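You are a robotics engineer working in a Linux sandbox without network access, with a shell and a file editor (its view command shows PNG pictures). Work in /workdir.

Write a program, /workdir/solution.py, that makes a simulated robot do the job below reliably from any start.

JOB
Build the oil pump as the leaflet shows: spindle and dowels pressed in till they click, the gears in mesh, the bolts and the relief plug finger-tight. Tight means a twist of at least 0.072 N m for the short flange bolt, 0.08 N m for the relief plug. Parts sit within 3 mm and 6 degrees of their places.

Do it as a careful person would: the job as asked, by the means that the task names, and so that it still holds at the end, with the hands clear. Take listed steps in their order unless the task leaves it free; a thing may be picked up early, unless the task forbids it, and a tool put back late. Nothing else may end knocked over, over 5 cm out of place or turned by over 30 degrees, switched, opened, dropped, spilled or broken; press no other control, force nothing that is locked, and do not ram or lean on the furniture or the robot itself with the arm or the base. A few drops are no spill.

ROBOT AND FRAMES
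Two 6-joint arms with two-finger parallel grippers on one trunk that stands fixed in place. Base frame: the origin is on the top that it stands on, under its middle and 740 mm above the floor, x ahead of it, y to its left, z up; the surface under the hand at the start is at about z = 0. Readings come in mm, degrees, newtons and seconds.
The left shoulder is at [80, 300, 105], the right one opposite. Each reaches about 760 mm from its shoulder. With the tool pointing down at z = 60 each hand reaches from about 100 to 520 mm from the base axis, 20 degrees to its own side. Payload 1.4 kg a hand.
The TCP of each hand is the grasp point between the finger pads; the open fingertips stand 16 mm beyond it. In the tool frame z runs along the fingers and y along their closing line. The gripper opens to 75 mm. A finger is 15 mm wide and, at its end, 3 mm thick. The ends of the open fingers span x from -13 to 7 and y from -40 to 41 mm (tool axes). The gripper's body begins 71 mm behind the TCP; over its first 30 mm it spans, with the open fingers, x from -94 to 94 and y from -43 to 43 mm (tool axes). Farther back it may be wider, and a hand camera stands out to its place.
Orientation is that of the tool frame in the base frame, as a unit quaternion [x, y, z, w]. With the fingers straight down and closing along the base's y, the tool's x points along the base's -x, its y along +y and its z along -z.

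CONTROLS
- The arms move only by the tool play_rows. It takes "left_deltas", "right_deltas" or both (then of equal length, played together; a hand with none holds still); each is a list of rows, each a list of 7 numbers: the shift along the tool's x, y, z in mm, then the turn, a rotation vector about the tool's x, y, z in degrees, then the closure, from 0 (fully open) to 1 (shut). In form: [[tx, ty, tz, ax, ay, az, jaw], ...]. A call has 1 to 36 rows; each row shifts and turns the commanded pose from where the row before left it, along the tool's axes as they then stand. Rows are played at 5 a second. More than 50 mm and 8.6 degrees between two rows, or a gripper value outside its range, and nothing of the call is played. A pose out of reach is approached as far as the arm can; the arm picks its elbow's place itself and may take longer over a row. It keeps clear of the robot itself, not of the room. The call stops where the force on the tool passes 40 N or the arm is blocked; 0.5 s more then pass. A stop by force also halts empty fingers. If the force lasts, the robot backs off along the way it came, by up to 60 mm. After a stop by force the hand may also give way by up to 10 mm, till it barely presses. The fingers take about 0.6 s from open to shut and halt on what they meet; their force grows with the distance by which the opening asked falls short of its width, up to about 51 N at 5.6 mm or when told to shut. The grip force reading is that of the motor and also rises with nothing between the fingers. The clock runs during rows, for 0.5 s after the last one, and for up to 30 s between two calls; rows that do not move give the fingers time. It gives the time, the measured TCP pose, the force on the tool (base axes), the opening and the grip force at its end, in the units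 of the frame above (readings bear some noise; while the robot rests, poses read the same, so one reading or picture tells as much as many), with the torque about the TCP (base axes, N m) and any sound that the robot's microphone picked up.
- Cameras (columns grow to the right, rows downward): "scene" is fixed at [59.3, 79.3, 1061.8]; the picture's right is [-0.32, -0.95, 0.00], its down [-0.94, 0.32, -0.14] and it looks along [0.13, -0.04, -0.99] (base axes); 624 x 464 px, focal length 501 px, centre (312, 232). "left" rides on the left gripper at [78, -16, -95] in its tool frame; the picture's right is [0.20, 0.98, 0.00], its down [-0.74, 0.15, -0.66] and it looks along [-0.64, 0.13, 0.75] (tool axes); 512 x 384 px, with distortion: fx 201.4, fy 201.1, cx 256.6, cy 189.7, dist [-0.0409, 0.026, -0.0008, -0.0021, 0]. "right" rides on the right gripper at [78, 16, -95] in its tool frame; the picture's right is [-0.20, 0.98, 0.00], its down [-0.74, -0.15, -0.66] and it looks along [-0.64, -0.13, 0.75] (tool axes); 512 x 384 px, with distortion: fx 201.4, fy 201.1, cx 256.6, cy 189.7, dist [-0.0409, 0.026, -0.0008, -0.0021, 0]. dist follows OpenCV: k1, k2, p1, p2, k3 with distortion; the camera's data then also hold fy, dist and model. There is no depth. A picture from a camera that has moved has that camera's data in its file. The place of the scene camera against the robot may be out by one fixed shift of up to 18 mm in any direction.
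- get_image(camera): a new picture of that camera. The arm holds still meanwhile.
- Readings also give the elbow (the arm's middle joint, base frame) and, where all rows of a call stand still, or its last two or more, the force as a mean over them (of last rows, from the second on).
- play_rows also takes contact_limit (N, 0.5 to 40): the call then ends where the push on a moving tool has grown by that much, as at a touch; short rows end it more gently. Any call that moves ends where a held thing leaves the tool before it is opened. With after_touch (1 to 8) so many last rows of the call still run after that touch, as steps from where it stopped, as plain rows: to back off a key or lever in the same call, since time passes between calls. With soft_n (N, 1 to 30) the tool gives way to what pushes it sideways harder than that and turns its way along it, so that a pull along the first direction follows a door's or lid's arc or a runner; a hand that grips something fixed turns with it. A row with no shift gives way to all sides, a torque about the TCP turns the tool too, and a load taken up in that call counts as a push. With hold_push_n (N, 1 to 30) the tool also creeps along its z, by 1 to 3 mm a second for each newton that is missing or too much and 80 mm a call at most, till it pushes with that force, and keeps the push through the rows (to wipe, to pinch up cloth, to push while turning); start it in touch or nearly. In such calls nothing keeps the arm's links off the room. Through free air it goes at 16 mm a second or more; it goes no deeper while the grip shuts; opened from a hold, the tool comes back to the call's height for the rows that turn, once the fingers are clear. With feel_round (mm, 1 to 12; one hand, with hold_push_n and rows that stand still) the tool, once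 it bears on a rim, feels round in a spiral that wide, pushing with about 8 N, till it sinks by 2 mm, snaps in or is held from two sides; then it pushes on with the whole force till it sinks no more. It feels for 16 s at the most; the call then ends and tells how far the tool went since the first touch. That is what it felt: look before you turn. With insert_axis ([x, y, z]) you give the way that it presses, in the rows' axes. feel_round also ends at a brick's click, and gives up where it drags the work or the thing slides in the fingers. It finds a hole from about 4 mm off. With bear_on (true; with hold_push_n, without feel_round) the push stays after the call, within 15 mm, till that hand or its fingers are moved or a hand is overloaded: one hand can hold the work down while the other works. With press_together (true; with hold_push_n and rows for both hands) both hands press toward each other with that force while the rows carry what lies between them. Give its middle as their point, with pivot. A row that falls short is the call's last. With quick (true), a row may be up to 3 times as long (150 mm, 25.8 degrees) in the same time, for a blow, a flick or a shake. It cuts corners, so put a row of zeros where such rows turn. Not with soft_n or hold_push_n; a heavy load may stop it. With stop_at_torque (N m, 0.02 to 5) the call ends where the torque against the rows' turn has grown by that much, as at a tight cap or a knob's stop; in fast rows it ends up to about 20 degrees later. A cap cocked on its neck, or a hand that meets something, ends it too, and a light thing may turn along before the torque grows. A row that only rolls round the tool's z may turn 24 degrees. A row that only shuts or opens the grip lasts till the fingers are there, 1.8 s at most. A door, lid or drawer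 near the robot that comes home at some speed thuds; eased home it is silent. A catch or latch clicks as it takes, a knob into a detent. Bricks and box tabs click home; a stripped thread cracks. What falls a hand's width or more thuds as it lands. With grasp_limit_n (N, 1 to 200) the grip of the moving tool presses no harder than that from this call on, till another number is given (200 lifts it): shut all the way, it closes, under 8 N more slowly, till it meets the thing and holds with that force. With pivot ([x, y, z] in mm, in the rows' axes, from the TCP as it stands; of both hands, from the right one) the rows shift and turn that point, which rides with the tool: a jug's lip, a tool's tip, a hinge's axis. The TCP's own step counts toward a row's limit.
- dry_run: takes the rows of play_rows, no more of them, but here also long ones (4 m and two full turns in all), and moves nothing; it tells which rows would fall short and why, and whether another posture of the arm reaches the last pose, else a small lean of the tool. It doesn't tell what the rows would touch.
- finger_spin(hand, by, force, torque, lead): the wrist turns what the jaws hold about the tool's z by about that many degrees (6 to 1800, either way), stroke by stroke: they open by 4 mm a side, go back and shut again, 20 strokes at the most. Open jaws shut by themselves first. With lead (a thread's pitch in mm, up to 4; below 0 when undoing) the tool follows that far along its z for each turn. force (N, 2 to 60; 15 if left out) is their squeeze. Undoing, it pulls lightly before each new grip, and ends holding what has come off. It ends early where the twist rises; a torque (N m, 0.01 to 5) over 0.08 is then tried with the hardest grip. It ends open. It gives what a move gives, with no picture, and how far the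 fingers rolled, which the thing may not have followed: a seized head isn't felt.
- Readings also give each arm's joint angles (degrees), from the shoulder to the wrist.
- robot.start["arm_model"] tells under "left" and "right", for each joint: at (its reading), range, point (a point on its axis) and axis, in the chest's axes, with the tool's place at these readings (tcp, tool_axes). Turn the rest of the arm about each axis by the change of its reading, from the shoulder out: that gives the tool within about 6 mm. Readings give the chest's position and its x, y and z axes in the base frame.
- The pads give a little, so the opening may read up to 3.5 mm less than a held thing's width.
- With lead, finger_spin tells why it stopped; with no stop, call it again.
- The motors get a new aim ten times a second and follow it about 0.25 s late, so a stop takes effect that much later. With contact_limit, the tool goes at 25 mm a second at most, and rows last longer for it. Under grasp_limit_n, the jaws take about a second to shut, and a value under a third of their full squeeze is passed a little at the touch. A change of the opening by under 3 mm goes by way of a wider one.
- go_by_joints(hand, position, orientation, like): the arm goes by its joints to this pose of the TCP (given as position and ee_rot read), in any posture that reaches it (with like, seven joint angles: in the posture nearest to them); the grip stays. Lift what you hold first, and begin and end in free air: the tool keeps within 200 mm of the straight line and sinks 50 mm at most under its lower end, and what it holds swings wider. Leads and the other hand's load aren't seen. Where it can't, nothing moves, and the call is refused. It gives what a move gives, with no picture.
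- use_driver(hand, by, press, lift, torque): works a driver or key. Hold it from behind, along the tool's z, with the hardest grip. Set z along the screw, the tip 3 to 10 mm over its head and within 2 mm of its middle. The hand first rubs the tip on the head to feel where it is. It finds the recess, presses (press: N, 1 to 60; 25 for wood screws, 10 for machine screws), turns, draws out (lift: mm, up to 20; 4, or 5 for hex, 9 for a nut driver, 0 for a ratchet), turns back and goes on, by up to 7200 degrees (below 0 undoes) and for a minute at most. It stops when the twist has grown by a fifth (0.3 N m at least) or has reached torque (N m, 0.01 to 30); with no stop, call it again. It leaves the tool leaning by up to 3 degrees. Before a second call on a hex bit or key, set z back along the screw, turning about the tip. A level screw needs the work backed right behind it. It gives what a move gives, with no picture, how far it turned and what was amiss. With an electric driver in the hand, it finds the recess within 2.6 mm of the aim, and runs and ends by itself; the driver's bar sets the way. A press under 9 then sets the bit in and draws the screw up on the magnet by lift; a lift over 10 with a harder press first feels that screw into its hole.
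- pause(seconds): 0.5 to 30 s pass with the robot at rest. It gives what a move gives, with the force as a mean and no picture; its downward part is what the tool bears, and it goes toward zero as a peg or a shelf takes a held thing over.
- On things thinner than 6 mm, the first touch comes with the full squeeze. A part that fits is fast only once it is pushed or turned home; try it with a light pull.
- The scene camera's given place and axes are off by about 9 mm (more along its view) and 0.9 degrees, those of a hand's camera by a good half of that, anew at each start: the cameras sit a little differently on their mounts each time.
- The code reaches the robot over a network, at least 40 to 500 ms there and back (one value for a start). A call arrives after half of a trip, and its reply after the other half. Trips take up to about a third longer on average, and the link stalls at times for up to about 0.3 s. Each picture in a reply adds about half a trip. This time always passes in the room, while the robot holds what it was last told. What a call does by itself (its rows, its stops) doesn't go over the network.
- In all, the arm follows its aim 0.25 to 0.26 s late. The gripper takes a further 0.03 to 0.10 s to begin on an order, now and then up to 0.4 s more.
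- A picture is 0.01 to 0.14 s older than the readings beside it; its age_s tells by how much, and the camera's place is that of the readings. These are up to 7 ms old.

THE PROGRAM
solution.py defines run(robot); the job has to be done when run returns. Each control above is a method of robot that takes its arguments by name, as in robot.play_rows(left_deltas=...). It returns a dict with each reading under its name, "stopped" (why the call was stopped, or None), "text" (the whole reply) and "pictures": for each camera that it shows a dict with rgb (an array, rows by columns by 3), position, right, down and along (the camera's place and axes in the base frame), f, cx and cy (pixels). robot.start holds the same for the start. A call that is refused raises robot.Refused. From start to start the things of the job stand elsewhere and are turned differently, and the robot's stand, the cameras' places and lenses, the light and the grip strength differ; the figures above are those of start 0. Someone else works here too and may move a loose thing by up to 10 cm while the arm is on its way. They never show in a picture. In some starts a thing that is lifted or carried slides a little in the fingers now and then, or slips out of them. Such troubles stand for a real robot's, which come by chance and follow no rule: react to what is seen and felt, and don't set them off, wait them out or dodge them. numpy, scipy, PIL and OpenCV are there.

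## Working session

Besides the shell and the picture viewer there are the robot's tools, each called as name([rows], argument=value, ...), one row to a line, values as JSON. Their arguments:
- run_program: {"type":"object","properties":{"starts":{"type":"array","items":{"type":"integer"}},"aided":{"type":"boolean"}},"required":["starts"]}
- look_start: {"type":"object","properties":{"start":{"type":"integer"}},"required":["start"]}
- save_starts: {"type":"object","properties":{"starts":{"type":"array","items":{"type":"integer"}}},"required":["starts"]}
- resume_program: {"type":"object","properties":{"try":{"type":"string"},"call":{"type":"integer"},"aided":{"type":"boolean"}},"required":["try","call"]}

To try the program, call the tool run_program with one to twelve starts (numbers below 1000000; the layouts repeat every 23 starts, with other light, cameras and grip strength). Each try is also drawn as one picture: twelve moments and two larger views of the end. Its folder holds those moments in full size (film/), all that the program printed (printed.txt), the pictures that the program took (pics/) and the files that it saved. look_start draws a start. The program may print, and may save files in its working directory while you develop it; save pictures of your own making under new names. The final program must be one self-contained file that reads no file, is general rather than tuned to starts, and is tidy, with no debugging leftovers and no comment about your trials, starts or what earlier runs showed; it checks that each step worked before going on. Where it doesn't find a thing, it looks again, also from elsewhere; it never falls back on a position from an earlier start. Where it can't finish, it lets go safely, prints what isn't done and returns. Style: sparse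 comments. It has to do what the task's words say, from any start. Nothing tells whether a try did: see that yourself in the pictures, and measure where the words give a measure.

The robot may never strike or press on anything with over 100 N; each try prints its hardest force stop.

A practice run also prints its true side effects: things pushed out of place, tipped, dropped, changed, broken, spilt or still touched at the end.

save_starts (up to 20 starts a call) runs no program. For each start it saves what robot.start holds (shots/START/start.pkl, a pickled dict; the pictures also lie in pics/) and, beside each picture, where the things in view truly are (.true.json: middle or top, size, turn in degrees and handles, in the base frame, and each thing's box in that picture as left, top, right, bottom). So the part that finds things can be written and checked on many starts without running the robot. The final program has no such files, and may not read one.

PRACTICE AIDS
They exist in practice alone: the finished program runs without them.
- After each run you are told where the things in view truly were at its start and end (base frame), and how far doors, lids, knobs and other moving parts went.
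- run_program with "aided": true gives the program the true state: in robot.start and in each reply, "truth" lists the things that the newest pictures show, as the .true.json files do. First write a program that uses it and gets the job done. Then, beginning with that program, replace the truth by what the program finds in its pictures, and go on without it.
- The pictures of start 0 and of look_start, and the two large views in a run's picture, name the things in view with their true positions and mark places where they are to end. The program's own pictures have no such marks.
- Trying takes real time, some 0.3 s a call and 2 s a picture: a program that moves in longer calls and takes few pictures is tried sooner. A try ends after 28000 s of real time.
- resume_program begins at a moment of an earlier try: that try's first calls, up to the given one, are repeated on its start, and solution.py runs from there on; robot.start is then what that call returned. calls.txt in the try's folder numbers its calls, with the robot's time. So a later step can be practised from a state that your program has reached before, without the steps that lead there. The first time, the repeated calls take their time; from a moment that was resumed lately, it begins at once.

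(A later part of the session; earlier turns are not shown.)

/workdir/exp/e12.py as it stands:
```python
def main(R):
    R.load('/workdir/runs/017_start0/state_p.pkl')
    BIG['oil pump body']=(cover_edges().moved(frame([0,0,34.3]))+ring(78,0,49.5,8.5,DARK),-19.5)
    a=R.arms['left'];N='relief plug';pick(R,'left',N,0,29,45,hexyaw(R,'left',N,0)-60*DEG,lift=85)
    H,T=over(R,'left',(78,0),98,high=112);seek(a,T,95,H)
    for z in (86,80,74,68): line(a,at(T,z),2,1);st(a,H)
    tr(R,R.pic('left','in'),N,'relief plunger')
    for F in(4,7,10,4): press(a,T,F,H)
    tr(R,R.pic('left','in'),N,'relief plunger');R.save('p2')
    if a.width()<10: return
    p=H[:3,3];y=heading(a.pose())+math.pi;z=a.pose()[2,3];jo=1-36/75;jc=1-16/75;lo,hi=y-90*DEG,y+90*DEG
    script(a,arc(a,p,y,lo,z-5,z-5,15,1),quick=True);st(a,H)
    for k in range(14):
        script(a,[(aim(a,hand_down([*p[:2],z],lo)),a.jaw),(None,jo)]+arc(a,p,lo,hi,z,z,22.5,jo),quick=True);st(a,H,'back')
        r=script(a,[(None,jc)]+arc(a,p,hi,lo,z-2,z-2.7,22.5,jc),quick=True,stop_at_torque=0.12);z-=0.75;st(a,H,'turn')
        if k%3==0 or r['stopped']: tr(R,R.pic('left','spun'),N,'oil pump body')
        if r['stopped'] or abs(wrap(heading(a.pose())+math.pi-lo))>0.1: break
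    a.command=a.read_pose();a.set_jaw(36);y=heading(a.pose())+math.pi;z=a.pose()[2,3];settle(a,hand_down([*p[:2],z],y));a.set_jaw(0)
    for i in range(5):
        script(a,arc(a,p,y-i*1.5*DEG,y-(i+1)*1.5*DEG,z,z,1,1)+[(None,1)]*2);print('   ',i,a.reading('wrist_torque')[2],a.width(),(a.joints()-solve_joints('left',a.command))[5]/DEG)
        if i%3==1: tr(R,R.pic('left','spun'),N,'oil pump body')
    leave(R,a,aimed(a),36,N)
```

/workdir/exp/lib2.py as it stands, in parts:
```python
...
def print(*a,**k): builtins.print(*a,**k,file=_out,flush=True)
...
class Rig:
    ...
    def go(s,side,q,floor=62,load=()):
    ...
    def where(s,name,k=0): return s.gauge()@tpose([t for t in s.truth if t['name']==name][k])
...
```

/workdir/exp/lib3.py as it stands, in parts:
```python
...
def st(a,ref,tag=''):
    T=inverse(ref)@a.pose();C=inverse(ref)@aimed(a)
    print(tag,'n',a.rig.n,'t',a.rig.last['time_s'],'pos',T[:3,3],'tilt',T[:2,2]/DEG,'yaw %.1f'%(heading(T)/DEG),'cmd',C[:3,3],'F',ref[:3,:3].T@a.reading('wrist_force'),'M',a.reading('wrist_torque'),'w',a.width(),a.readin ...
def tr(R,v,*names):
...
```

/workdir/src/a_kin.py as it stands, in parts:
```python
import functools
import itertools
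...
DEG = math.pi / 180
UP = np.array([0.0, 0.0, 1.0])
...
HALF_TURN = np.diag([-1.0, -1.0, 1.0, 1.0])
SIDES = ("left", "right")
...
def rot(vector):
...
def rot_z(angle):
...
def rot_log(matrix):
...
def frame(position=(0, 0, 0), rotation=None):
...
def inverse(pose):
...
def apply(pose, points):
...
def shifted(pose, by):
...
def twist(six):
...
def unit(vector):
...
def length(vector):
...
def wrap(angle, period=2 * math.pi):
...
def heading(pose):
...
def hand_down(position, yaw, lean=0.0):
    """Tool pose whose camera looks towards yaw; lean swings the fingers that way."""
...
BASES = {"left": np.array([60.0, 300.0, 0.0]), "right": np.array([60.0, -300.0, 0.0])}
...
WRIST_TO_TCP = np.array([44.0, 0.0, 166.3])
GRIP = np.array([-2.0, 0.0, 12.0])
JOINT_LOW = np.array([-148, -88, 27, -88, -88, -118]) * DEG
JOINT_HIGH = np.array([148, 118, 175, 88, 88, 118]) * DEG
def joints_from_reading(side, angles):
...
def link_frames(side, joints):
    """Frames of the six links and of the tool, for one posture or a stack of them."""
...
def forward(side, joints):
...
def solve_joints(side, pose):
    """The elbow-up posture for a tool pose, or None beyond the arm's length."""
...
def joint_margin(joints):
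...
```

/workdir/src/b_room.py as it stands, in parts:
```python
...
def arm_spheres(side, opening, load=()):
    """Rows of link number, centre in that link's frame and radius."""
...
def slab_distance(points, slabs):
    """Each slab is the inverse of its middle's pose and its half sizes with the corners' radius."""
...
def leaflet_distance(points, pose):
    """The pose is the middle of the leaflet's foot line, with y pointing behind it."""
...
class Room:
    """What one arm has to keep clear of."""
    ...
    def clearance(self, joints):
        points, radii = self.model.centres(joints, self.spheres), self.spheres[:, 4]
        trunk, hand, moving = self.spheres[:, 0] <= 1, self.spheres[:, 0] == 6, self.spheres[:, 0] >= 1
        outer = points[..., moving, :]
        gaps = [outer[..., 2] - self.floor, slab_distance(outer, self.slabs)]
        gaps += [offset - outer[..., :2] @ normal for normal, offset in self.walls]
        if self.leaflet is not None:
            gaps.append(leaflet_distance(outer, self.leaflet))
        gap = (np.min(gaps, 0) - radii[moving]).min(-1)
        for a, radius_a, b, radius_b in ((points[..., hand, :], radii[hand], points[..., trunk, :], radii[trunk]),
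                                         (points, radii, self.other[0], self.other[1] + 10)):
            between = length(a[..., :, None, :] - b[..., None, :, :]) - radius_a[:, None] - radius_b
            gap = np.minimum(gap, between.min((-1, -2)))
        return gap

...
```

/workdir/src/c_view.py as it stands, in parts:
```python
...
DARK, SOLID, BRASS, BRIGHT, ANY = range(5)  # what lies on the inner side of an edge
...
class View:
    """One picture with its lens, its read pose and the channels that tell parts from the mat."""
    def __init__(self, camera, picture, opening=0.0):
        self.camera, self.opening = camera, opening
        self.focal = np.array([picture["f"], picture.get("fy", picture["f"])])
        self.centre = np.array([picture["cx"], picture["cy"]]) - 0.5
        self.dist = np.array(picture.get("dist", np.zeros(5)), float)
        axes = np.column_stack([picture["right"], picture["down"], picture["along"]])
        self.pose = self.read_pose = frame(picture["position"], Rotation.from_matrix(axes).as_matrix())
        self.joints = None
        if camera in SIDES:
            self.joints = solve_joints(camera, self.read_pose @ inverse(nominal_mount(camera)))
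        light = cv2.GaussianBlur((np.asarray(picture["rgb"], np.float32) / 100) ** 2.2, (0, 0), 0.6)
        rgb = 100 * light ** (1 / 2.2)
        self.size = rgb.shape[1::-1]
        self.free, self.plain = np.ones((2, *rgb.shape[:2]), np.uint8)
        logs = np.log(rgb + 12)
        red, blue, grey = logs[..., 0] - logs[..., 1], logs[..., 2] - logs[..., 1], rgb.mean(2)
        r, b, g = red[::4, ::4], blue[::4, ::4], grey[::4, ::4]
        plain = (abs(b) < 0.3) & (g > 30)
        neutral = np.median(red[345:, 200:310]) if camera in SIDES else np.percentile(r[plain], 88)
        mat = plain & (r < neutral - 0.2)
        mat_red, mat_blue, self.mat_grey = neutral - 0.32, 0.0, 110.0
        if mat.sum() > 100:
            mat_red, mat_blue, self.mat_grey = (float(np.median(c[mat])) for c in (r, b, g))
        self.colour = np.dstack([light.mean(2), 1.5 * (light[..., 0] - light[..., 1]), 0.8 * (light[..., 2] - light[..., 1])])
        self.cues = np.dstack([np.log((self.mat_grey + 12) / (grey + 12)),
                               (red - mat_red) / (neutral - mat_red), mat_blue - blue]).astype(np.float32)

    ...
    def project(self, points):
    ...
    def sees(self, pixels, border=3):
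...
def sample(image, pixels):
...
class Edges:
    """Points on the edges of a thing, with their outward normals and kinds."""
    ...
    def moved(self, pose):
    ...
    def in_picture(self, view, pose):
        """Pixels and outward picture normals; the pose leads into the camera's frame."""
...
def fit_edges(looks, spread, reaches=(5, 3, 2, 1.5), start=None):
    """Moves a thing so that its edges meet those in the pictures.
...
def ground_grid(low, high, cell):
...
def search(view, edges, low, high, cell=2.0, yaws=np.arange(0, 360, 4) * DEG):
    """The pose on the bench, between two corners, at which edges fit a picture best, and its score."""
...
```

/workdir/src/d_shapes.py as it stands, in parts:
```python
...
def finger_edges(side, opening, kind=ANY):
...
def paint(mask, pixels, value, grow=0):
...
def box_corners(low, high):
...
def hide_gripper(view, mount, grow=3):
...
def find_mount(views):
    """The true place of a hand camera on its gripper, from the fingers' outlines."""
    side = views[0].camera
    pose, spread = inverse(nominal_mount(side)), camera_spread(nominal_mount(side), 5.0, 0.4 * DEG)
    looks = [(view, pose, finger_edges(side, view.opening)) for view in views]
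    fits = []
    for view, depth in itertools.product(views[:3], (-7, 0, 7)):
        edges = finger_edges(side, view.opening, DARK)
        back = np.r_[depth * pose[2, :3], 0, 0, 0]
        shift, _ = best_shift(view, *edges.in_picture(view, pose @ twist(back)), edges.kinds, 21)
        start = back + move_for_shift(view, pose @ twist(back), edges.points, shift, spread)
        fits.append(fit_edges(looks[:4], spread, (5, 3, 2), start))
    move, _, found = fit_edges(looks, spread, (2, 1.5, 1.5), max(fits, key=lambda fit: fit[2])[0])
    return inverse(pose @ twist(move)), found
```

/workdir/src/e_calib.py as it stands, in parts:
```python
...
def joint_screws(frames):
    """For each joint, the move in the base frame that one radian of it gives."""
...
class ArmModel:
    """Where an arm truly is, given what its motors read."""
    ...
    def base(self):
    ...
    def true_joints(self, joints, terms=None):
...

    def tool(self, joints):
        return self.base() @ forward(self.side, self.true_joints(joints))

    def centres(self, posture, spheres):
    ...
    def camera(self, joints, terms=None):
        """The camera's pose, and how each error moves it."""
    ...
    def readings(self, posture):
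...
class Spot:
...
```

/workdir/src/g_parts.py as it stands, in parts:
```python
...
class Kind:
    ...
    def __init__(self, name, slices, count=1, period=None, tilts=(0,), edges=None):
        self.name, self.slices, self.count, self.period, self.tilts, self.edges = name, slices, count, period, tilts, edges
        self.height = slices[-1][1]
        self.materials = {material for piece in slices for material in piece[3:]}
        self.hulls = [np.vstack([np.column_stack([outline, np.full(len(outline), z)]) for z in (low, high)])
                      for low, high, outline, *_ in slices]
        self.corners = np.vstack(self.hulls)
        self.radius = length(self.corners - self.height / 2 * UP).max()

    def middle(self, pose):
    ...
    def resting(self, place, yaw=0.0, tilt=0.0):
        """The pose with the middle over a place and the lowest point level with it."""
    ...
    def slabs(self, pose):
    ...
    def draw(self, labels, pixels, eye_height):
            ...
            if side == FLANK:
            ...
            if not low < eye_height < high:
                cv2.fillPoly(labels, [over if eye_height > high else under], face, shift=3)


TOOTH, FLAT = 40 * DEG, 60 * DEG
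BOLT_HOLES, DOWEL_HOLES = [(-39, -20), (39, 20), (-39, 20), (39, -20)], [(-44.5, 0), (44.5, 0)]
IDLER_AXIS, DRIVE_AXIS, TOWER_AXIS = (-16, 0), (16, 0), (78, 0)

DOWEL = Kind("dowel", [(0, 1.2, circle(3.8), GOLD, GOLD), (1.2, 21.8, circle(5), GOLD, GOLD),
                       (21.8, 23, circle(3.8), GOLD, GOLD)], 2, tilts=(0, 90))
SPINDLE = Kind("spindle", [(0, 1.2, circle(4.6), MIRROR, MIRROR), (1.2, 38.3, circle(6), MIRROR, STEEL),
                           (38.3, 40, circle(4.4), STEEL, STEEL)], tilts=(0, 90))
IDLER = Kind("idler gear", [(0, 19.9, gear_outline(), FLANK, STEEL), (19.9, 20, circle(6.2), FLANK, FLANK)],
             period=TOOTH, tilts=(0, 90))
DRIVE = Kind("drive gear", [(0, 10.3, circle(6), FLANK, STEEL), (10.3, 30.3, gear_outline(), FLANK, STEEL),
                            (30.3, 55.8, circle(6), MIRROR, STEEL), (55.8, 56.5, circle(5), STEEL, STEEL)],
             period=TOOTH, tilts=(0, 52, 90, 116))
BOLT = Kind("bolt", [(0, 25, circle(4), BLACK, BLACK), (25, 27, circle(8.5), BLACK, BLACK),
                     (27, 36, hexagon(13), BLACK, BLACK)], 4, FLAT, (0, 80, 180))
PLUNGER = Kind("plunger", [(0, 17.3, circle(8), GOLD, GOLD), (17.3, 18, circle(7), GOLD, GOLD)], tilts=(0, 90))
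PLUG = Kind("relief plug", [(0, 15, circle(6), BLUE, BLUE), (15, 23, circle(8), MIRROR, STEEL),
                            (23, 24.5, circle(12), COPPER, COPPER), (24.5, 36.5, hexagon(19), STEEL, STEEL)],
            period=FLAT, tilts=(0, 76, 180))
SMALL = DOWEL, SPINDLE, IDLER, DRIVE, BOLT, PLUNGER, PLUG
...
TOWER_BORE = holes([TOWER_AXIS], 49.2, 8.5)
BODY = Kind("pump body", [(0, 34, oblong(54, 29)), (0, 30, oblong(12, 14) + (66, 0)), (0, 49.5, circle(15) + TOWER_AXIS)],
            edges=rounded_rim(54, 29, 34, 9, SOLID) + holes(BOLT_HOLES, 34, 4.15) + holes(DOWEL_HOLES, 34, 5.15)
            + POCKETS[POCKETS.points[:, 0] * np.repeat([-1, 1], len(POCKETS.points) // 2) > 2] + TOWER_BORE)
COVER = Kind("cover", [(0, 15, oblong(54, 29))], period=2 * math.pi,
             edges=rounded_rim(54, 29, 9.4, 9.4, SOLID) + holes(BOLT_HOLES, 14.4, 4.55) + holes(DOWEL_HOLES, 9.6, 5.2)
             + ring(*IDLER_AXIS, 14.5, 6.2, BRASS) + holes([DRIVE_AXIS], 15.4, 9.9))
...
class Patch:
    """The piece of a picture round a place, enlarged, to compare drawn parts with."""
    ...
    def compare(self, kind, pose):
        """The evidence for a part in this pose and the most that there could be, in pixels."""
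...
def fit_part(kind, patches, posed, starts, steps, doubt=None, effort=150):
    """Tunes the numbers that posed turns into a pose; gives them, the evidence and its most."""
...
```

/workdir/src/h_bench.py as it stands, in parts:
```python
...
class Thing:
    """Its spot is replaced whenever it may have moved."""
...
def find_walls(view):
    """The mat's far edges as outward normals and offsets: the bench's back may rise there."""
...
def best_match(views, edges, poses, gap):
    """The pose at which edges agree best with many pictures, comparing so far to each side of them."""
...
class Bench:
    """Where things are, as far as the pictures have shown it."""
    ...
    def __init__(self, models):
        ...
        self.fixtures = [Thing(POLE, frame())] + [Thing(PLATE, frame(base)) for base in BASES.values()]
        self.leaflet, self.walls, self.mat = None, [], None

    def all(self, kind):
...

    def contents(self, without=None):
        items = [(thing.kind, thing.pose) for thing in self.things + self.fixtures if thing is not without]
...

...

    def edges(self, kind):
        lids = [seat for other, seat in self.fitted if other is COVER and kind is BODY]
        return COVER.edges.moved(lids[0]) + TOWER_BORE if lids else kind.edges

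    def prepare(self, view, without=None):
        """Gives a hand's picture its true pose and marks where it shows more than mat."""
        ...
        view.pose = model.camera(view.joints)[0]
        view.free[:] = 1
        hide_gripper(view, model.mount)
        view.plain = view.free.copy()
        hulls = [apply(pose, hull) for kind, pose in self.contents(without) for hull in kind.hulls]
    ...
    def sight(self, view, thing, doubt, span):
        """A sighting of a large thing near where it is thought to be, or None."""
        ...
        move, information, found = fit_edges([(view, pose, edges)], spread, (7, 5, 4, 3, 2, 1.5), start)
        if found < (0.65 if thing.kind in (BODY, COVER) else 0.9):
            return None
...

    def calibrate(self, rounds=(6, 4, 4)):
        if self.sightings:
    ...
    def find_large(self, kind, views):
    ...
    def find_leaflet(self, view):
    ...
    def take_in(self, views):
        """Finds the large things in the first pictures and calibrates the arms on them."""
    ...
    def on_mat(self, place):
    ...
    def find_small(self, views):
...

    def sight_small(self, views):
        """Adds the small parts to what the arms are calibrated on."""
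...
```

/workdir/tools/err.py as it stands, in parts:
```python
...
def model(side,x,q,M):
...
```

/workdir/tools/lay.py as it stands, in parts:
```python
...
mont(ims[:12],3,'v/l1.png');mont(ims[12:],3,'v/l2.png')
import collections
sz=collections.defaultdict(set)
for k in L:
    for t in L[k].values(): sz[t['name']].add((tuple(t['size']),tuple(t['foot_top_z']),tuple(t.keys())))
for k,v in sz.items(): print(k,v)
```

```bash
cd /workdir && cat > src/f_arm.py <<'E'


# -------------------------------------------------------------------- arms

class Trouble(Exception):
    """Something didn't go as meant."""


Load = collections.namedtuple("Load", "kind hold")  # hold: the part's pose in the tool's frame

DITHER = np.outer([0.6, -0.5, 0.4, -0.3, 0.2, -0.1, 0, 0], [1, 1, -1, 1, 1, 1]) * DEG
STIFFNESS = np.array([80, 83, 59, 11, 11, 11]) * 1e3


def between(a, b, step, turn=8.0):
    """Poses on the straight way from a to b, without a."""
    shift, swing = b[:3, 3] - a[:3, 3], rot_log(b[:3, :3] @ a[:3, :3].T)
    count = max(1, math.ceil(length(shift) / step), math.ceil(length(swing) / (turn * DEG)))
    return [frame(a[:3, 3] + s * shift, rot(s * swing) @ a[:3, :3]) for s in np.arange(1, count + 1) / count]


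class Arm:
    """Moves one arm. Poses are true ones; commands are poses as the motors read them."""

    def __init__(self, rig, side):
        self.rig, self.side, self.model = rig, side, ArmModel(side)
        self.command, self.opening, self.load = self.read_pose(), 75.0, None

    def reading(self, name):
        return np.asarray(self.rig.readings[f"{self.side}_{name}"], float)

    def width(self):
        return float(self.reading("gripper_width"))

    def read_pose(self):
        return frame(self.reading("position"), Rotation.from_quat(self.reading("ee_rot")).as_matrix())

    def joints(self, command=None):
        joints = solve_joints(self.side, self.read_pose() if command is None else command)
        return joints_from_reading(self.side, self.reading("joint angles")) if joints is None else joints

    def posture(self, command=None):
        return self.model.true_joints(self.joints(command))

    def pose(self, command=None):
        return self.model.tool(self.posture(command))

    def aim(self, pose, force=0.0):
        """The command for a pose; with a force, the one that presses down so hard there."""
        posture = self.model.posture(shifted(pose, -force * UP), 30)
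        if posture is None:
            raise Trouble(f"a pose is out of the {self.side} arm's reach")
        frames, push = link_frames(self.side, posture), -force / 2 * UP
        bend = joint_screws(frames).T @ np.r_[push, np.cross(apply(frames[6], TIP), push)] / STIFFNESS
        return forward(self.side, np.clip(self.model.readings(posture) + bend, JOINT_LOW - DEG, JOINT_HIGH + DEG))

    def play(self, rows, **options):
        """Each row is a command, or an opening for the fingers. Tells whether no torque stop came."""
        deltas = []
        for row in rows:
            if np.ndim(row) == 0:
                row, self.opening = self.command, float(row)
            for command in between(self.command, row, 48, 25 if options.get("quick") else 8.5):
                step, self.command = inverse(self.command) @ command, command
                deltas.append([*map(float, np.r_[step[:3, 3], rot_log(step[:3, :3]) / DEG]), 1 - self.opening / 75])
        for k in range(0, len(deltas), 36):
            reply = self.rig.call("play_rows", **{f"{self.side}_deltas": deltas[k:k + 36]}, **options)
            stopped, short = reply["stopped"] or "", "out of reach" in reply["text"]
            lost = self.load is not None and ("left the tool" in stopped or self.width() < 3)
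            if stopped or short or (lost and k + 36 < len(deltas)):
                self.command = self.read_pose()
            if lost:
                self.rig.bench.lose(self.load.kind, self.pose()[:3, 3])
                self.load = None
                raise Trouble("it slipped from the fingers")
            if stopped and "torque grew" not in stopped:
                raise Trouble(stopped)
            if stopped or short:
                return not stopped
        return True

    def way_to(self, pose, step):
        return [self.aim(stop) for stop in between(self.pose(self.command), pose, step)]

    def line(self, pose, step=14.0, still=1):
        commands = self.way_to(pose, step)
        self.play(commands + commands[-1:] * still)

    def follow(self, postures):
        stops, commands = [self.joints(self.command)] + [self.model.readings(posture) for posture in postures], []
        for a, b in zip(stops, stops[1:]):
            for count in itertools.count(1):
                poses = forward(self.side, np.linspace(a, b, count + 1))
                cosines = (np.einsum("kij,kij->k", poses[1:, :3, :3], poses[:-1, :3, :3]) - 1) / 2
                if length(np.diff(poses[:, :3, 3], axis=0)).max() < 42 and cosines.min() > math.cos(8.4 * DEG):
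                    break
            commands += list(poses[1:])
        self.play(commands + commands[-1:] * 2)

    def anchor(self, share):
        """Takes a share of the arm's miss for a standing error, which later moves then make up for."""
        joints = self.joints(self.command)
        self.command = forward(self.side, joints + share * (self.joints() - joints))

    def settle(self, pose, tolerance=0.5):
        """Goes to a pose and shakes off the joints' friction there."""
        for _ in range(5):
            commands = self.way_to(pose, 14)
            self.play(commands + list(forward(self.side, self.joints(commands[-1]) + DITHER)))
            miss = apply(self.pose(), TIP) - apply(pose, TIP)
            if length(miss[:2]) < tolerance and abs(miss[2]) < tolerance + 0.6:
                return
            self.anchor(1 if length(miss) > 2.5 else 0.6)
        if length(miss) > tolerance + 2.5:
            raise Trouble(f"the {self.side} hand doesn't get to its place")

    def let_go(self, opening):
        self.play([self.read_pose()] * 2)
        self.load = None
        self.play([opening])
E
cat > src/i_rig.py <<'E'


# ------------------------------------------------------ moving and looking

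FLOOR, CARRY = 57.0, 76.0  # no loose part is taller than the first; hands and loads travel above the second
STATIONS = np.array([[46, -31, 107, 79, 12, -108], [7, 7, 95, 82, 42, -104], [27, -8, 104, 83, -27, 56],
                     [-12, -7, 111, 72, -47, 81], [-29, -20, 123, 53, -28, 111], [-7, 5, 96, 77, -30, 104],
                     [49, 2, 98, 79, -35, 114], [94, -43, 127, 78, -20, 111]]) * DEG
PARKED = np.array([72, -22, 112, 84, 0, 108]) * DEG
MIRRORED = {"left": np.ones(6), "right": np.array([-1, 1, 1, 1, -1, -1.0])}


class Rig:
    """Both arms, and the bench as they have seen it."""

    def __init__(self, robot):
        self.robot, self.readings, self.snaps, self.last_view = robot, robot.start, 0, {}
        self.arms = [Arm(self, side) for side in SIDES]
        self.bench = Bench({arm.side: arm.model for arm in self.arms})
        self.random = np.random.default_rng(0)

    def call(self, name, **arguments):
        reply = getattr(self.robot, name)(**arguments)
        self.readings = {**self.readings, **reply}
        self.snaps += any(line.startswith("heard") and ("snap" in line or "click" in line) for line in reply["text"].splitlines())
        return reply

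    def other(self, arm):
        return self.arms[arm is self.arms[0]]

    def room(self, arm, opening=None, without=None, floor=FLOOR):
        """The obstacles as they are now; with an opening, as the bare hand will find them down at its work."""
        other, load = self.other(arm), []
        posture, spheres = PARKED * MIRRORED[other.side], arm_spheres(other.side, 75)
        if opening is None:
            posture, opening = other.posture(), max(arm.opening, arm.width())
            load = [(*corner, 2) for corner in apply(arm.load.hold, arm.load.kind.box)] if arm.load else []
        else:
            floor = -10.0
        spheres = spheres[spheres[:, 4] > 4]
        return Room(arm.model, arm_spheres(arm.side, opening, load), (other.model.centres(posture, spheres), spheres[:, 4]),
                    self.bench.slabs(without), self.bench.leaflet, self.bench.walls, floor)

    def travel(self, arm, posture, floor=FLOOR):
        for _ in range(3):
            room, start = self.room(arm, floor=floor), arm.posture(arm.command)
            route = room.route(start, posture) or room.route(start, posture, 6)
            if route is None:
                break
            arm.follow(route[1:])
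            if length(arm.read_pose()[:3, 3] - arm.command[:3, 3]) > 8:
                arm.anchor(1)
            if length(arm.pose()[:3, 3] - arm.model.tool(posture)[:3, 3]) < 16:
                return
        raise Trouble(f"there is no free way for the {arm.side} arm")

    def park(self, arm):
        if abs(arm.posture() - PARKED * MIRRORED[arm.side]).max() > 8 * DEG:
            self.travel(arm, PARKED * MIRRORED[arm.side])

    def hover(self, arm, pose):
        """Takes the hand to carrying height over a pose, with the other arm out of its way."""
        posture = arm.model.posture(raised(pose, arm.load), 30, 1)
        if posture is None:
            raise Trouble(f"a place is out of the {arm.side} arm's reach")
        self.park(self.other(arm))
        self.travel(arm, posture)

    def rise(self, arm):
        pose = arm.pose()
        if raised(pose, arm.load)[2, 3] > pose[2, 3] + 8:
            stops = between(pose, shifted(pose, 14 * UP), 7)
            stops += between(stops[-1], raised(pose, arm.load), 20)
            arm.play([arm.aim(stop) for stop in [pose] + stops + stops[-1:]])

    def look(self, arm):
        view = View(arm.side, self.call("get_image", camera=arm.side)["pictures"][arm.side], arm.width())
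        view.arms, view.load = {each.side: each.joints() for each in self.arms}, arm.load
        if view.joints is None:
            view.joints = arm.joints()
        self.bench.prepare(view)
        self.last_view[arm.side] = view
        return view

    def survey(self, arm, scatter=0.0):
        views = []
        for k, station in enumerate(STATIONS * MIRRORED[arm.side]):
            station = np.clip(station + scatter * self.random.normal(size=6), JOINT_LOW + 4 * DEG, JOINT_HIGH - 4 * DEG)
            arm.opening = 10.5 if k % 4 else 75.0
            if self.room(arm, floor=80).clearance(station) > 8:
                with contextlib.suppress(Trouble):
                    self.travel(arm, arm.model.true_joints(station), 80)
                    views.append(self.look(arm))
        self.park(arm)
        return views

    def get_bearings(self):
        scene, views = View("scene", self.robot.start["pictures"]["scene"]), []
        self.bench.find_leaflet(scene)
        self.bench.walls = find_walls(scene)
        for scatter in (0, 6 * DEG, 10 * DEG):
            for arm in self.arms:
                views += self.survey(arm, scatter)
            own = {arm: [view for view in views if view.camera == arm.side] for arm in self.arms}
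            if min(map(len, own.values())) >= 4:
                for arm in self.arms:
                    arm.model.mount = find_mount(own[arm])
                self.bench.take_in(views)
                if self.bench.all(BODY):
                    self.bench.find_small(views)
                    self.bench.sight_small(views)
                    return
        raise Trouble("the pump body isn't to be seen")

    def view_of(self, place, bearing):
        """A close picture of a place, looking about along a bearing from the nearer arm's line to it."""
        arm = min(self.arms, key=lambda each: length(place - BASES[each.side]))
        arm.opening, outwards = 75.0, math.atan2(*(place - BASES[arm.side])[1::-1])
        self.park(self.other(arm))
        for back, turn in itertools.product((55, 120, 200), (0, 20, -20, 40, -40, 70, -70)):
            yaw = outwards + bearing + turn * DEG
            posture = arm.model.posture(hand_down(place * [1, 1, 0] + rot_z(yaw) @ [-back, 0, 125], yaw), 16, 2)
            if posture is not None and self.room(arm).clearance(posture) > 16:
                with contextlib.suppress(Trouble):
                    self.travel(arm, posture)
                    return [self.look(arm)]
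        return []

    def pictures_for(self, kind):
        """Ever wider sets of new pictures in which a missing thing may show."""
        if kind in self.bench.last_seen:
            place = self.bench.last_seen.pop(kind)
            yield [view for bearing in (-85, 0, 85) for view in self.view_of(place, bearing * DEG)]
            yield [view for arm in self.arms for view in self.park(self.other(arm)) or self.survey(arm, 2 * DEG)]
        for side in (1, -1):
            places = [np.array([x, side * y, 0.0]) for x in (120, 260, 400) for y in (60, 210, 360, 510)]
            bearings = self.random.uniform(-100, 100, len(places)) * DEG
            yield [view for place, bearing in zip(places, bearings) if self.bench.on_mat(place) > 0
                   for view in self.view_of(place, bearing)]

    def find(self, kind):
        for views in () if self.bench.all(kind) else self.pictures_for(kind):
            self.bench.find_again(kind, views)
            if self.bench.all(kind):
                break
        if not self.bench.all(kind):
            raise Trouble(f"the {kind.name} isn't to be seen")
        return self.bench.all(kind)


def raised(pose, load):
    points = np.vstack([[TIP], apply(load.hold, load.kind.corners)]) if load else [TIP]
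    return shifted(pose, (CARRY - apply(pose, points)[:, 2].min()) * UP)
E
cat > src/j_plan.py <<'E'


# ---------------------------------------------------------------- planning

# From the foot: the fingertips' height on a standing part and the pads' place on a lying one.
# Then the least and most that the fingers may read on it, and how far they open to let it go.
Handling = collections.namedtuple("Handling", "tips lying least most release")
HANDLING = {DOWEL: Handling(15, 17, 6, 11, 18), SPINDLE: Handling(29, 33, 8, 13, 20),
            IDLER: Handling(12, 14, 32, 40, 46), DRIVE: Handling(42, 48, 8, 13, 22),
            BOLT: Handling(29.3, 26, 5, 18, 24), PLUNGER: Handling(11, 12, 12, 17, 25),
            PLUG: Handling(28.5, 24, 9, 25, 34), COVER: Handling(2, 0, 54, 60, 70)}

# Heights of the part's foot in the body: where it first meets something, is let go, and ends.
Step = collections.namedtuple("Step", "kind place entry depth seat")
STEPS = ([Step(DOWEL, hole, 34, 23, 23) for hole in DOWEL_HOLES]
         + [Step(SPINDLE, IDLER_AXIS, 14, 3, 3), Step(IDLER, IDLER_AXIS, 43, 25, 14),
            Step(DRIVE, DRIVE_AXIS, 23.7, 4, 4), Step(COVER, (0, 0), 60, 34, 34.3)]
         + [Step(BOLT, hole, 49, 31.5, 24) for hole in BOLT_HOLES]
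         + [Step(PLUNGER, TOWER_AXIS, 49.5, 40.5, 8), Step(PLUG, TOWER_AXIS, 49.5, 31.3, 26.8)])
PITCH = {BOLT: 1.25, PLUG: 1.5}

Reach = collections.namedtuple("Reach", "cost pose")
Grasp = collections.namedtuple("Grasp", "cost arm pose hold")
Seating = collections.namedtuple("Seating", "cost pose swing")  # swing: how far the hand can turn from there, clockwise
Placing = collections.namedtuple("Placing", "moves pose")  # moves: how often it has to be set down after this

LEANS = np.array([0, 10, -10, 20, -20, 30, -30, 37, -37, 44, -44]) * DEG


def cheapest(options):
    return min(filter(None, options), key=lambda option: option[0], default=None)


def slant(hold):
    """The lean at which the hand holds its part upright."""
    return math.atan2(-hold[0, 2], -hold[2, 2])


def squared(hold):
    """A hold once the flat pads have centred and straightened the part."""
    hold = frame(TIP, rot(np.cross(hold[:3, 2], unit(hold[:3, 2] * [1, 0, 1])))) @ frame(-TIP) @ hold
    return shifted(hold, (0, -hold[1, 3], 0))


def column(arm, room, pose, below, above, least):
    """How well the hand can move straight up and down through a pose, or None."""
    posture = arm.model.posture(pose, 3, 3)
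    if posture is None:
        return None
    reached = arm.model.tool(posture)
    postures = [arm.model.posture(shifted(reached, z * UP), 12, 1) for z in (*np.arange(-below, min(above, 45), 9), above)]
    gap = -1 if any(each is None for each in postures) else room.clearance(np.array(postures)).min()
    tilt = length(reached[:3, 2] - pose[:3, 2]) / DEG
    cramp = max(0, 12 - joint_margin(posture) / DEG)
    return Reach(5 * tilt + 0.3 * max(0, 12 - gap) ** 2 + 0.5 * cramp, reached) if gap > least else None


def ways_to_take(kind, pose, lean):
    """Sets of tool poses, each with a cost, that give the same hold on a part."""
    handling, axis = HANDLING[kind], pose[:3, 2]

    def tool(point, yaw, deeper=0):
        placed = hand_down(apply(pose, point), yaw, lean) @ frame(deeper * UP - TIP)
        return shifted(placed, max(0, 1 - apply(placed, [(-8, 0, 16), (6, 0, 16)])[:, 2].min()) * UP)

    if kind is COVER:
        return [[(abs(x) / 2, tool((x, 0, handling.tips), heading(pose) + turn))] for x in (0, 16, -16) for turn in (0, math.pi)]
    if abs(axis[2]) < 0.95:
        return [[(0, tool(handling.lying * UP, math.atan2(axis[1], axis[0]) + turn, 4))] for turn in (0, math.pi)]
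    turns = np.arange(0, 360, 20 if kind is IDLER else 15) * DEG
    return [[(abs(wrap(turn, FLAT)) / DEG * (kind in PITCH), tool((handling.tips if axis[2] > 0 else 9) * UP, heading(pose) + math.pi / 2 + turn))
             for turn in turns]]


class Planner:
    """Works out how a part gets to its seat, if need be by way of the bench and the other hand."""

    def __init__(self, rig, step, thing=None):
        self.rig, self.bench, self.step, self.kind, self.thing = rig, rig.bench, step, step.kind, thing
        release = HANDLING[step.kind].release
        self.opening = min(75, release + 12)
        self.wide = {arm: rig.room(arm, self.opening, thing) for arm in rig.arms}
        self.narrow = {arm: rig.room(arm, release, thing) for arm in rig.arms}
        self.seatings, self.moves = {}, {}

    def grasps(self, pose, leans):
        for lean, arm in itertools.product(leans, self.rig.arms):
            for ways in ways_to_take(self.kind, pose, lean):
                options, now = [], arm.pose()
                for cost, tool in ways:
                    if reach := column(arm, self.wide[arm], tool, 0, CARRY, 2.5):
                        cost += reach.cost + abs(lean) / DEG + 2 * length(tool[:3, 0] - now[:3, 0])
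                        options.append(Grasp(cost, arm, reach.pose, squared(inverse(reach.pose) @ pose)))
                if options:
                    yield cheapest(options)

    def seat_yaws(self):
        if self.kind is COVER:
            return [0.0]
        if self.kind is DRIVE:
            return np.arange(9) * TOOTH - heading(self.bench.seat_of(IDLER))
        return np.arange(0, -360, -10) * DEG

    def seating(self, arm, hold):
        """The best pose with the part just over its seat, or None."""
        key = arm, round(slant(hold) / DEG), self.kind in (COVER, DRIVE) and tuple(np.round(hold[0], 1))
        if key not in self.seatings:
            steep = abs(slant(hold)) > (6 if self.kind in PITCH else 23) * DEG
            self.seatings[key] = None if steep else cheapest(self.seatings_for(arm, hold))
        return self.seatings[key]

    def seatings_for(self, arm, hold):
        step, body, reaches = self.step, self.bench.body().pose, []
        foot = apply(body, (*step.place, step.entry + 4))
        for yaw in self.seat_yaws():
            tool = frame(foot, body[:3, :3] @ rot_z(yaw)) @ inverse(hold)
            below = min(foot[2] - (step.seat if step.kind in PITCH else step.depth), apply(tool, TIP)[2] - max(step.entry, 34) - 6)
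            reaches.append(column(arm, self.narrow[arm], tool, max(below, 9 * (step.kind is IDLER)), CARRY - foot[2], 1))
        for k, reach in enumerate(reaches):
            run = list(itertools.takewhile(bool, (reaches * 2)[k:k + (19 if step.kind in PITCH else 1)]))
            flats = (len(run) - 1) // 6
            if run and (flats or step.kind not in PITCH):
                cost = max(each.cost for each in run[:6 * flats + 1]) + (60 / flats if flats else 0)
                cost += 0.06 * apply(inverse(reach.pose), body[:3, 3])[0]
                yield Seating(cost, shifted(reach.pose, foot - (reach.pose @ hold)[:3, 3]), flats * FLAT)

    def moves_from(self, pose):
        """How often a part that rests in this pose has to be set down before it can be fitted."""
        if pose[2, 2] < 0.95:
            return 2 if any(abs(slant(grasp.hold)) < 56 * DEG for grasp in self.grasps(pose, LEANS[5:])) else 9
        grasps = list(self.grasps(pose, LEANS[:1]))
        return 0 if any(grasp.cost < 16 and self.seating(grasp.arm, grasp.hold) for grasp in grasps) else 1 if grasps else 9

    def free_places(self, arm):
        places = ground_grid((110, -620), (470, 621), 20).reshape(-1, 3)
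        own, far = (length(places - BASES[each.side]) for each in (arm, self.rig.other(arm)))
        space = self.bench.space_at(places, self.thing) - length(self.kind.corners[:, :2]).max()
        worth = np.minimum(space, 60) - 0.3 * np.maximum(far - 400, 0) - 0.3 * np.maximum(own - 390, 0)
        worth[(space < 14) | (own < 190) | (own > 465)] = -np.inf
        for _ in range(24):
            if worth.max() > -np.inf:
                place = places[worth.argmax()]
                worth[length(places - place) < 45] = -np.inf
                yield place

    def placing(self, arm, hold):
        """The best way to set a held part down, or None."""
        for tilt in np.multiply(self.kind.tilts[:2], DEG * np.sign(slant(hold))):
            if abs(slant(hold) - tilt) < 62 * DEG:
                break
        else:
            return None
        best, places = None, list(self.free_places(arm))
        for k, place in enumerate(places):
            reaches = []
            for yaw in np.arange(0, 360, 15) * DEG:
                tool = hand_down((0, 0, 0), yaw, slant(hold) - tilt)
                lowest = apply(tool @ hold, self.kind.corners)[:, 2].min()
                tool = shifted(tool, place - (*self.kind.middle(tool @ hold)[:2], lowest))
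                reaches.append(column(arm, self.wide[arm], tool, 0, CARRY, 5))
            for reach in sorted(filter(None, reaches), key=lambda each: each.cost)[:24 if self.kind is COVER or tilt else 1]:
                best = cheapest([best, Placing(self.moves_from(reach.pose @ hold) + reach.cost / 100, reach.pose)])
                if best.moves < (2.1 if tilt else 0.04 + 0.02 * k):
                    return best
        return best

    def direct_grasp(self):
        for leans in (LEANS[:1], LEANS[1:5] if self.thing.tilt() < 0.3 else LEANS[1:]):
            best = cheapest(grasp._replace(cost=grasp.cost + seating.cost) for grasp in self.grasps(self.thing.pose, leans)
                            if (seating := self.seating(grasp.arm, grasp.hold)))
            if best:
                return best
        return None

    def relay_grasp(self):
        best = None
        for grasp in sorted(self.grasps(self.thing.pose, LEANS), key=lambda each: each.cost + 2 * abs(slant(each.hold)) / DEG)[:6]:
            if placing := self.placing(grasp.arm, grasp.hold):
                best = cheapest([best, grasp._replace(cost=grasp.cost + 100 * (1 + placing.moves))])
                if placing.moves < 1:
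                    break
        return best

    def viewpoint(self, arm, pose):
        """A pose near this one from which the load shows against the mat, with the body beside it."""
        view, room, body = copy.copy(self.rig.last_view[arm.side]), self.rig.room(arm), self.bench.body()
        view.opening, view.load = arm.width(), arm.load
        self.bench.prepare(view)
        marks, options = apply(body.pose, self.bench.edges(BODY).points[::3]), []
        for radius, angle in itertools.product((25, 50, 75, 100, 130, 160), np.arange(0, 360, 20) * DEG):
            posture = arm.model.posture(shifted(raised(pose, arm.load), radius * rot_z(angle)[:, 0]), 9, 2)
            if posture is not None and room.clearance(posture) > 10:
                tool = arm.model.tool(posture)
                view.pose = tool @ arm.model.mount
                rays = apply(tool @ arm.load.hold, self.kind.box) - view.pose[:3, 3]
                behind = np.vstack([view.pose[:3, 3] + rays * (z - view.pose[2, 3]) / np.minimum(rays[:, 2:], -20) for z in (0, 16, 32, 48)])
                cost = 5 * max(0, 6 - self.bench.space_at(behind).min()) - 250 * view.sees(view.project(marks), 25).mean()
                options.append(Reach(cost + 0.2 * radius + 0.3 * length(view.pose[:3, 3] - body.pose[:3, 3]), tool))
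        return cheapest(options).pose if options else pose
E
cat > src/k_job.py <<'E'


# ----------------------------------------------------------------- fitting

WIGGLE = np.array([0, 0.7, 1, 0.94, 0.86, 0.77, 0.69, 0.6, 0.51, 0.4, 0.3, 0, 0])


class Descent:
    """Lowers a held part along an upright line; the soft joints limit the force."""

    def __init__(self, arm, pose, height):
        self.arm, self.level, self.foot = arm, shifted(pose, -height * UP), arm.load.hold[:3, 3]

    def at(self, height):
        return shifted(self.level, height * UP)

    def offset(self):
        return apply(self.arm.pose(), self.foot) - apply(self.level, self.foot)

    def height(self):
        return self.offset()[2]

    def wiggle(self, count, spin=0.0):
        """Rubs the part round on what it rests on, the wider the oftener that has been tried."""
        arm, pose, radius = self.arm, self.at(self.height() - 2.5), 3.5 + 0.8 * max(0, count - 1)
        pivot, commands = apply(pose, self.foot), []
        for k, share in enumerate(WIGGLE):
            move = frame(pivot + share * radius * rot_z(1.9 * k + count)[:, 0], rot_z(share * spin * math.sin(0.9 * k))) @ frame(-pivot)
            commands.append(arm.aim(move @ pose, 1.6))
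        arm.play(commands)
        arm.command = shifted(arm.command, 0.6 * np.clip(self.offset(), -2, 2) * [1, 1, 0])

    def slide_in(self, depth, spin):
        height, stalls = self.height() + 2, 0
        for _ in range(30):
            before, height = height, self.height()
            stalls = stalls + 1 if height > before - 1.2 else 0
            if height < depth + min(1.2 * stalls, 3.5) or stalls > 8:
                break
            if stalls:
                self.wiggle(stalls - 1, min(stalls, 6) * spin)
            else:
                self.arm.line(self.at(max(height - 10, depth - 4)), 3.4)
        if height > depth + 3.5:
            raise Trouble("it doesn't go in")

    def press_in(self, entry):
        arm, snaps = self.arm, self.arm.rig.snaps
        arm.line(self.at(entry - 6), 3.4)
        for count in range(6):
            if count or self.height() > entry - 1:
                self.wiggle(count)
            touched = self.height()
            for force in (4, 8, 12, 16, 20, 24):
                if force > 12 and self.height() > max(entry - 4, touched - 2.5):
                    break
                command = arm.aim(self.at(self.height()), force)
                arm.play(between(arm.command, command, 4) + [command])
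                if arm.rig.snaps > snaps:
                    return
        raise Trouble("it doesn't click home")

    def touch_down(self):
        for _ in range(4):
            before = self.height()
            self.arm.line(self.at(before - 7), 2.4)
            if self.height() > before - 1.2:
                return


class Screwing:
    """Turns a bolt or the plug down with the fingers, stroke by stroke."""

    TIGHT, FIRM = 0.15, 0.115  # torque readings, which hold some 0.03 N m of the wrist's own friction

    def __init__(self, arm, step, seating):
        self.arm, self.step, self.handling = arm, step, HANDLING[step.kind]
        self.first = self.yaw = heading(seating.pose) + math.pi
        self.last, self.turned, self.axis = self.first - seating.swing, 0.0, None
        self.thread = (step.depth - step.seat) / PITCH[step.kind] * 2 * math.pi

    def tool(self, yaw):
        foot = self.step.seat + (self.step.depth - self.step.seat) * max(0, 1 - self.turned / self.thread)
        return hand_down(self.axis + (foot + self.handling.tips) * UP, yaw) @ frame(-TIP)

    def arc(self, end, pace, force=0.0):
        yaws, self.yaw = np.linspace(self.yaw, end, math.ceil(abs(end - self.yaw) / (pace * DEG) - 1e-6) + 1), end
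        return [self.arm.aim(self.tool(yaw), force) for yaw in yaws[1:]]

    def take_back(self, yaw):
        self.arm.play([self.arm.aim(self.tool(self.yaw)), self.handling.release] + self.arc(yaw, 22.5), quick=True)
        miss = apply(self.arm.pose(), TIP) - apply(self.tool(yaw), TIP)
        if length(miss) > 2.2:
            self.arm.settle(self.tool(yaw), 0.8)

    def stroke(self, opening, pace, force, **options):
        start = self.yaw
        free = self.arm.play([opening] + self.arc(self.last, pace, force), **options)
        if not free:
            self.yaw += wrap(heading(self.arm.pose()) + math.pi - self.yaw - math.pi / 2) + math.pi / 2
        self.turned += start - self.yaw
        if self.arm.reading("gripper_force") < 5 or self.arm.width() < self.handling.least:
            raise Trouble("the fingers lost its head")
        return free

    def run_down(self):
        light = {BOLT: 10, PLUG: 16}[self.step.kind]
        while self.turned < self.thread + 8 * math.pi:
            if self.turned + self.yaw - self.last < self.thread - 100 * DEG:
                self.stroke(light if self.turned else 0, 22.5, 1 if self.turned else 3, quick=True)
            elif not self.stroke(light, 6, 1 if self.turned < self.thread else 3, stop_at_torque=0.12):
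                return
            self.take_back(self.first)
        raise Trouble("it doesn't get tight")

    def tighten(self):
        """Turns on by small steps and opens the fingers under load. Tells whether it was tight."""
        square = self.first - (self.first - self.yaw) % FLAT
        self.take_back(square if square - self.last > 45 * DEG else self.first)
        self.arm.settle(self.tool(self.yaw), 0.8)
        self.arm.play([0, self.arm.aim(self.tool(self.yaw), 4)])
        torques, firm = [0.0, 0.0], 0
        while self.yaw > self.last and firm < 6 and np.mean(torques[-2:]) < self.TIGHT and len(torques) < 26:
            self.arm.play(self.arc(self.yaw - (2 if torques[-1] > 0.08 else 3.5) * DEG, 4, 4) * 2)
            torques.append(self.arm.reading("wrist_torque")[2])
            firm = firm + 1 if np.mean(torques[-3:]) > self.FIRM else 0
        self.arm.play([self.arm.aim(self.tool(self.yaw), 0.5)] * 2 + [self.handling.release])
        return firm >= 6 or np.mean(torques[-2:]) >= self.TIGHT


# ----------------------------------------------------------------- the job

class Job:
    def __init__(self, robot):
        self.rig = Rig(robot)
        self.bench, self.done = self.rig.bench, 0

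    def build(self):
        self.rig.get_bearings()
        for step in STEPS:
            arm, seating, body = self.insist(step, self.fit, 8)
            if step.kind in PITCH:
                self.insist(step, functools.partial(self.screw, Screwing(arm, step, seating), body), 5)
            self.done += 1

    def insist(self, step, action, attempts):
        for attempt in range(attempts):
            try:
                if attempt:
                    self.draw_back()
                return action(step, attempt)
            except Trouble as trouble:
                print(f"{step.kind.name}: {trouble}")
        raise Trouble(f"gave up on the {step.kind.name}")

    def draw_back(self):
        for arm in self.rig.arms:
            if arm.load is None and arm.opening < arm.width() + 1 < 70 and arm.reading("gripper_force") > 5:
                arm.let_go(min(75, arm.width() + 14))
            self.rig.rise(arm)

    def choose_grasp(self, step, things):
        planners = [Planner(self.rig, step, thing) for thing in things]
        for way in (Planner.direct_grasp, Planner.relay_grasp):
            if best := cheapest((grasp.cost, grasp, planner) for planner in planners if (grasp := way(planner))):
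                return best[1:]
        self.bench.forget(things[0])
        raise Trouble("no hand can take it where it is")

    def pick_up(self, step):
        rig, kind = self.rig, step.kind
        grasp, planner = self.choose_grasp(step, rig.find(kind))
        grasp.arm.opening = max(planner.opening, 50)
        rig.hover(grasp.arm, grasp.pose)
        if not self.bench.locate(rig.look(grasp.arm), planner.thing):
            self.bench.forget(planner.thing)
            raise Trouble("it is no longer where it was")
        (_, arm, pose, _), planner = self.choose_grasp(step, [planner.thing])
        arm.opening = planner.opening
        if length(arm.pose()[:3, 0] - pose[:3, 0]) > 0.25 or length((arm.pose() - pose)[:2, 3]) > 20:
            rig.hover(arm, pose)
        arm.settle(raised(pose, None), 1.5)
        arm.settle(pose, 0.7)
        arm.play([0])
        self.bench.forget(planner.thing)
        if not HANDLING[kind].least < arm.width() < HANDLING[kind].most:
            arm.let_go(planner.opening)
            raise Trouble("the fingers missed it")
        arm.load = Load(kind, squared(inverse(arm.pose()) @ planner.thing.pose))
        rig.rise(arm)
        return arm

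    def set_down(self, arm, step):
        planner = Planner(self.rig, step)
        placing = planner.placing(arm, arm.load.hold)
        if placing is None:
            raise Trouble("there is no place to set it down")
        self.rig.hover(arm, placing.pose)
        meant = placing.pose @ arm.load.hold
        arm.load = self.bench.measure_load(self.rig.look(arm))
        pose = shifted(meant @ inverse(arm.load.hold), 5 * UP)
        arm.settle(shifted(pose, 6 * UP), 1.2)
        arm.line(pose, 3)
        Descent(arm, pose, 5).touch_down()
        self.bench.put(step.kind, arm.pose() @ arm.load.hold)
        arm.let_go(planner.opening)
        self.rig.rise(arm)

    def fetch(self, step, afresh):
        """Gets the part into a hand that can fit it, and looks at both it and the body."""
        arm = next((arm for arm in self.rig.arms if arm.load), None)
        for _ in range(6):
            if arm and (afresh or not self.bench.all(BODY)):
                arm = self.set_down(arm, step)
            self.rig.find(BODY)
            arm, afresh, planner = arm or self.pick_up(step), True, Planner(self.rig, step)
            if seating := planner.seating(arm, arm.load.hold):
                self.rig.hover(arm, planner.viewpoint(arm, seating.pose))
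                view = self.rig.look(arm)
                self.sight_body(view)
                arm.load = self.bench.measure_load(view)
                if step.kind is DRIVE:
                    self.bench.read_idler(view)
                if seating := Planner(self.rig, step).seating(arm, arm.load.hold):
                    return arm, seating
        raise Trouble("no hand can bring it to its seat")

    def sight_body(self, view):
        pose = self.bench.locate(view, self.bench.body())
        if pose is None:
            raise Trouble("the pump body isn't where it was")
        return pose

    def fit(self, step, attempt):
        arm, seating = self.fetch(step, afresh=attempt % 3 == 0)
        planned = self.bench.body().pose
        self.rig.hover(arm, seating.pose)
        arm.settle(raised(seating.pose, arm.load), 1.5)
        body = planned
        if step.kind is not COVER:
            arm.line(shifted(seating.pose, 4 * UP), 12, 2)
            body = self.sight_body(self.rig.look(arm))
        pose = body @ inverse(planned) @ seating.pose
        if length((pose - seating.pose)[:3, 3]) > 3:
            raise Trouble("the pump body has moved")
        arm.settle(pose, 0.4)
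        descent = Descent(arm, pose, step.entry + 4)
        if step.kind in (DOWEL, SPINDLE):
            descent.press_in(step.entry)
        else:
            descent.slide_in(step.depth, {DRIVE: 3.5 * DEG, COVER: 0.8 * DEG}.get(step.kind, 0))
        self.bench.fitted.append((step.kind, frame((*step.place, step.seat))))
        if step.kind in PITCH:
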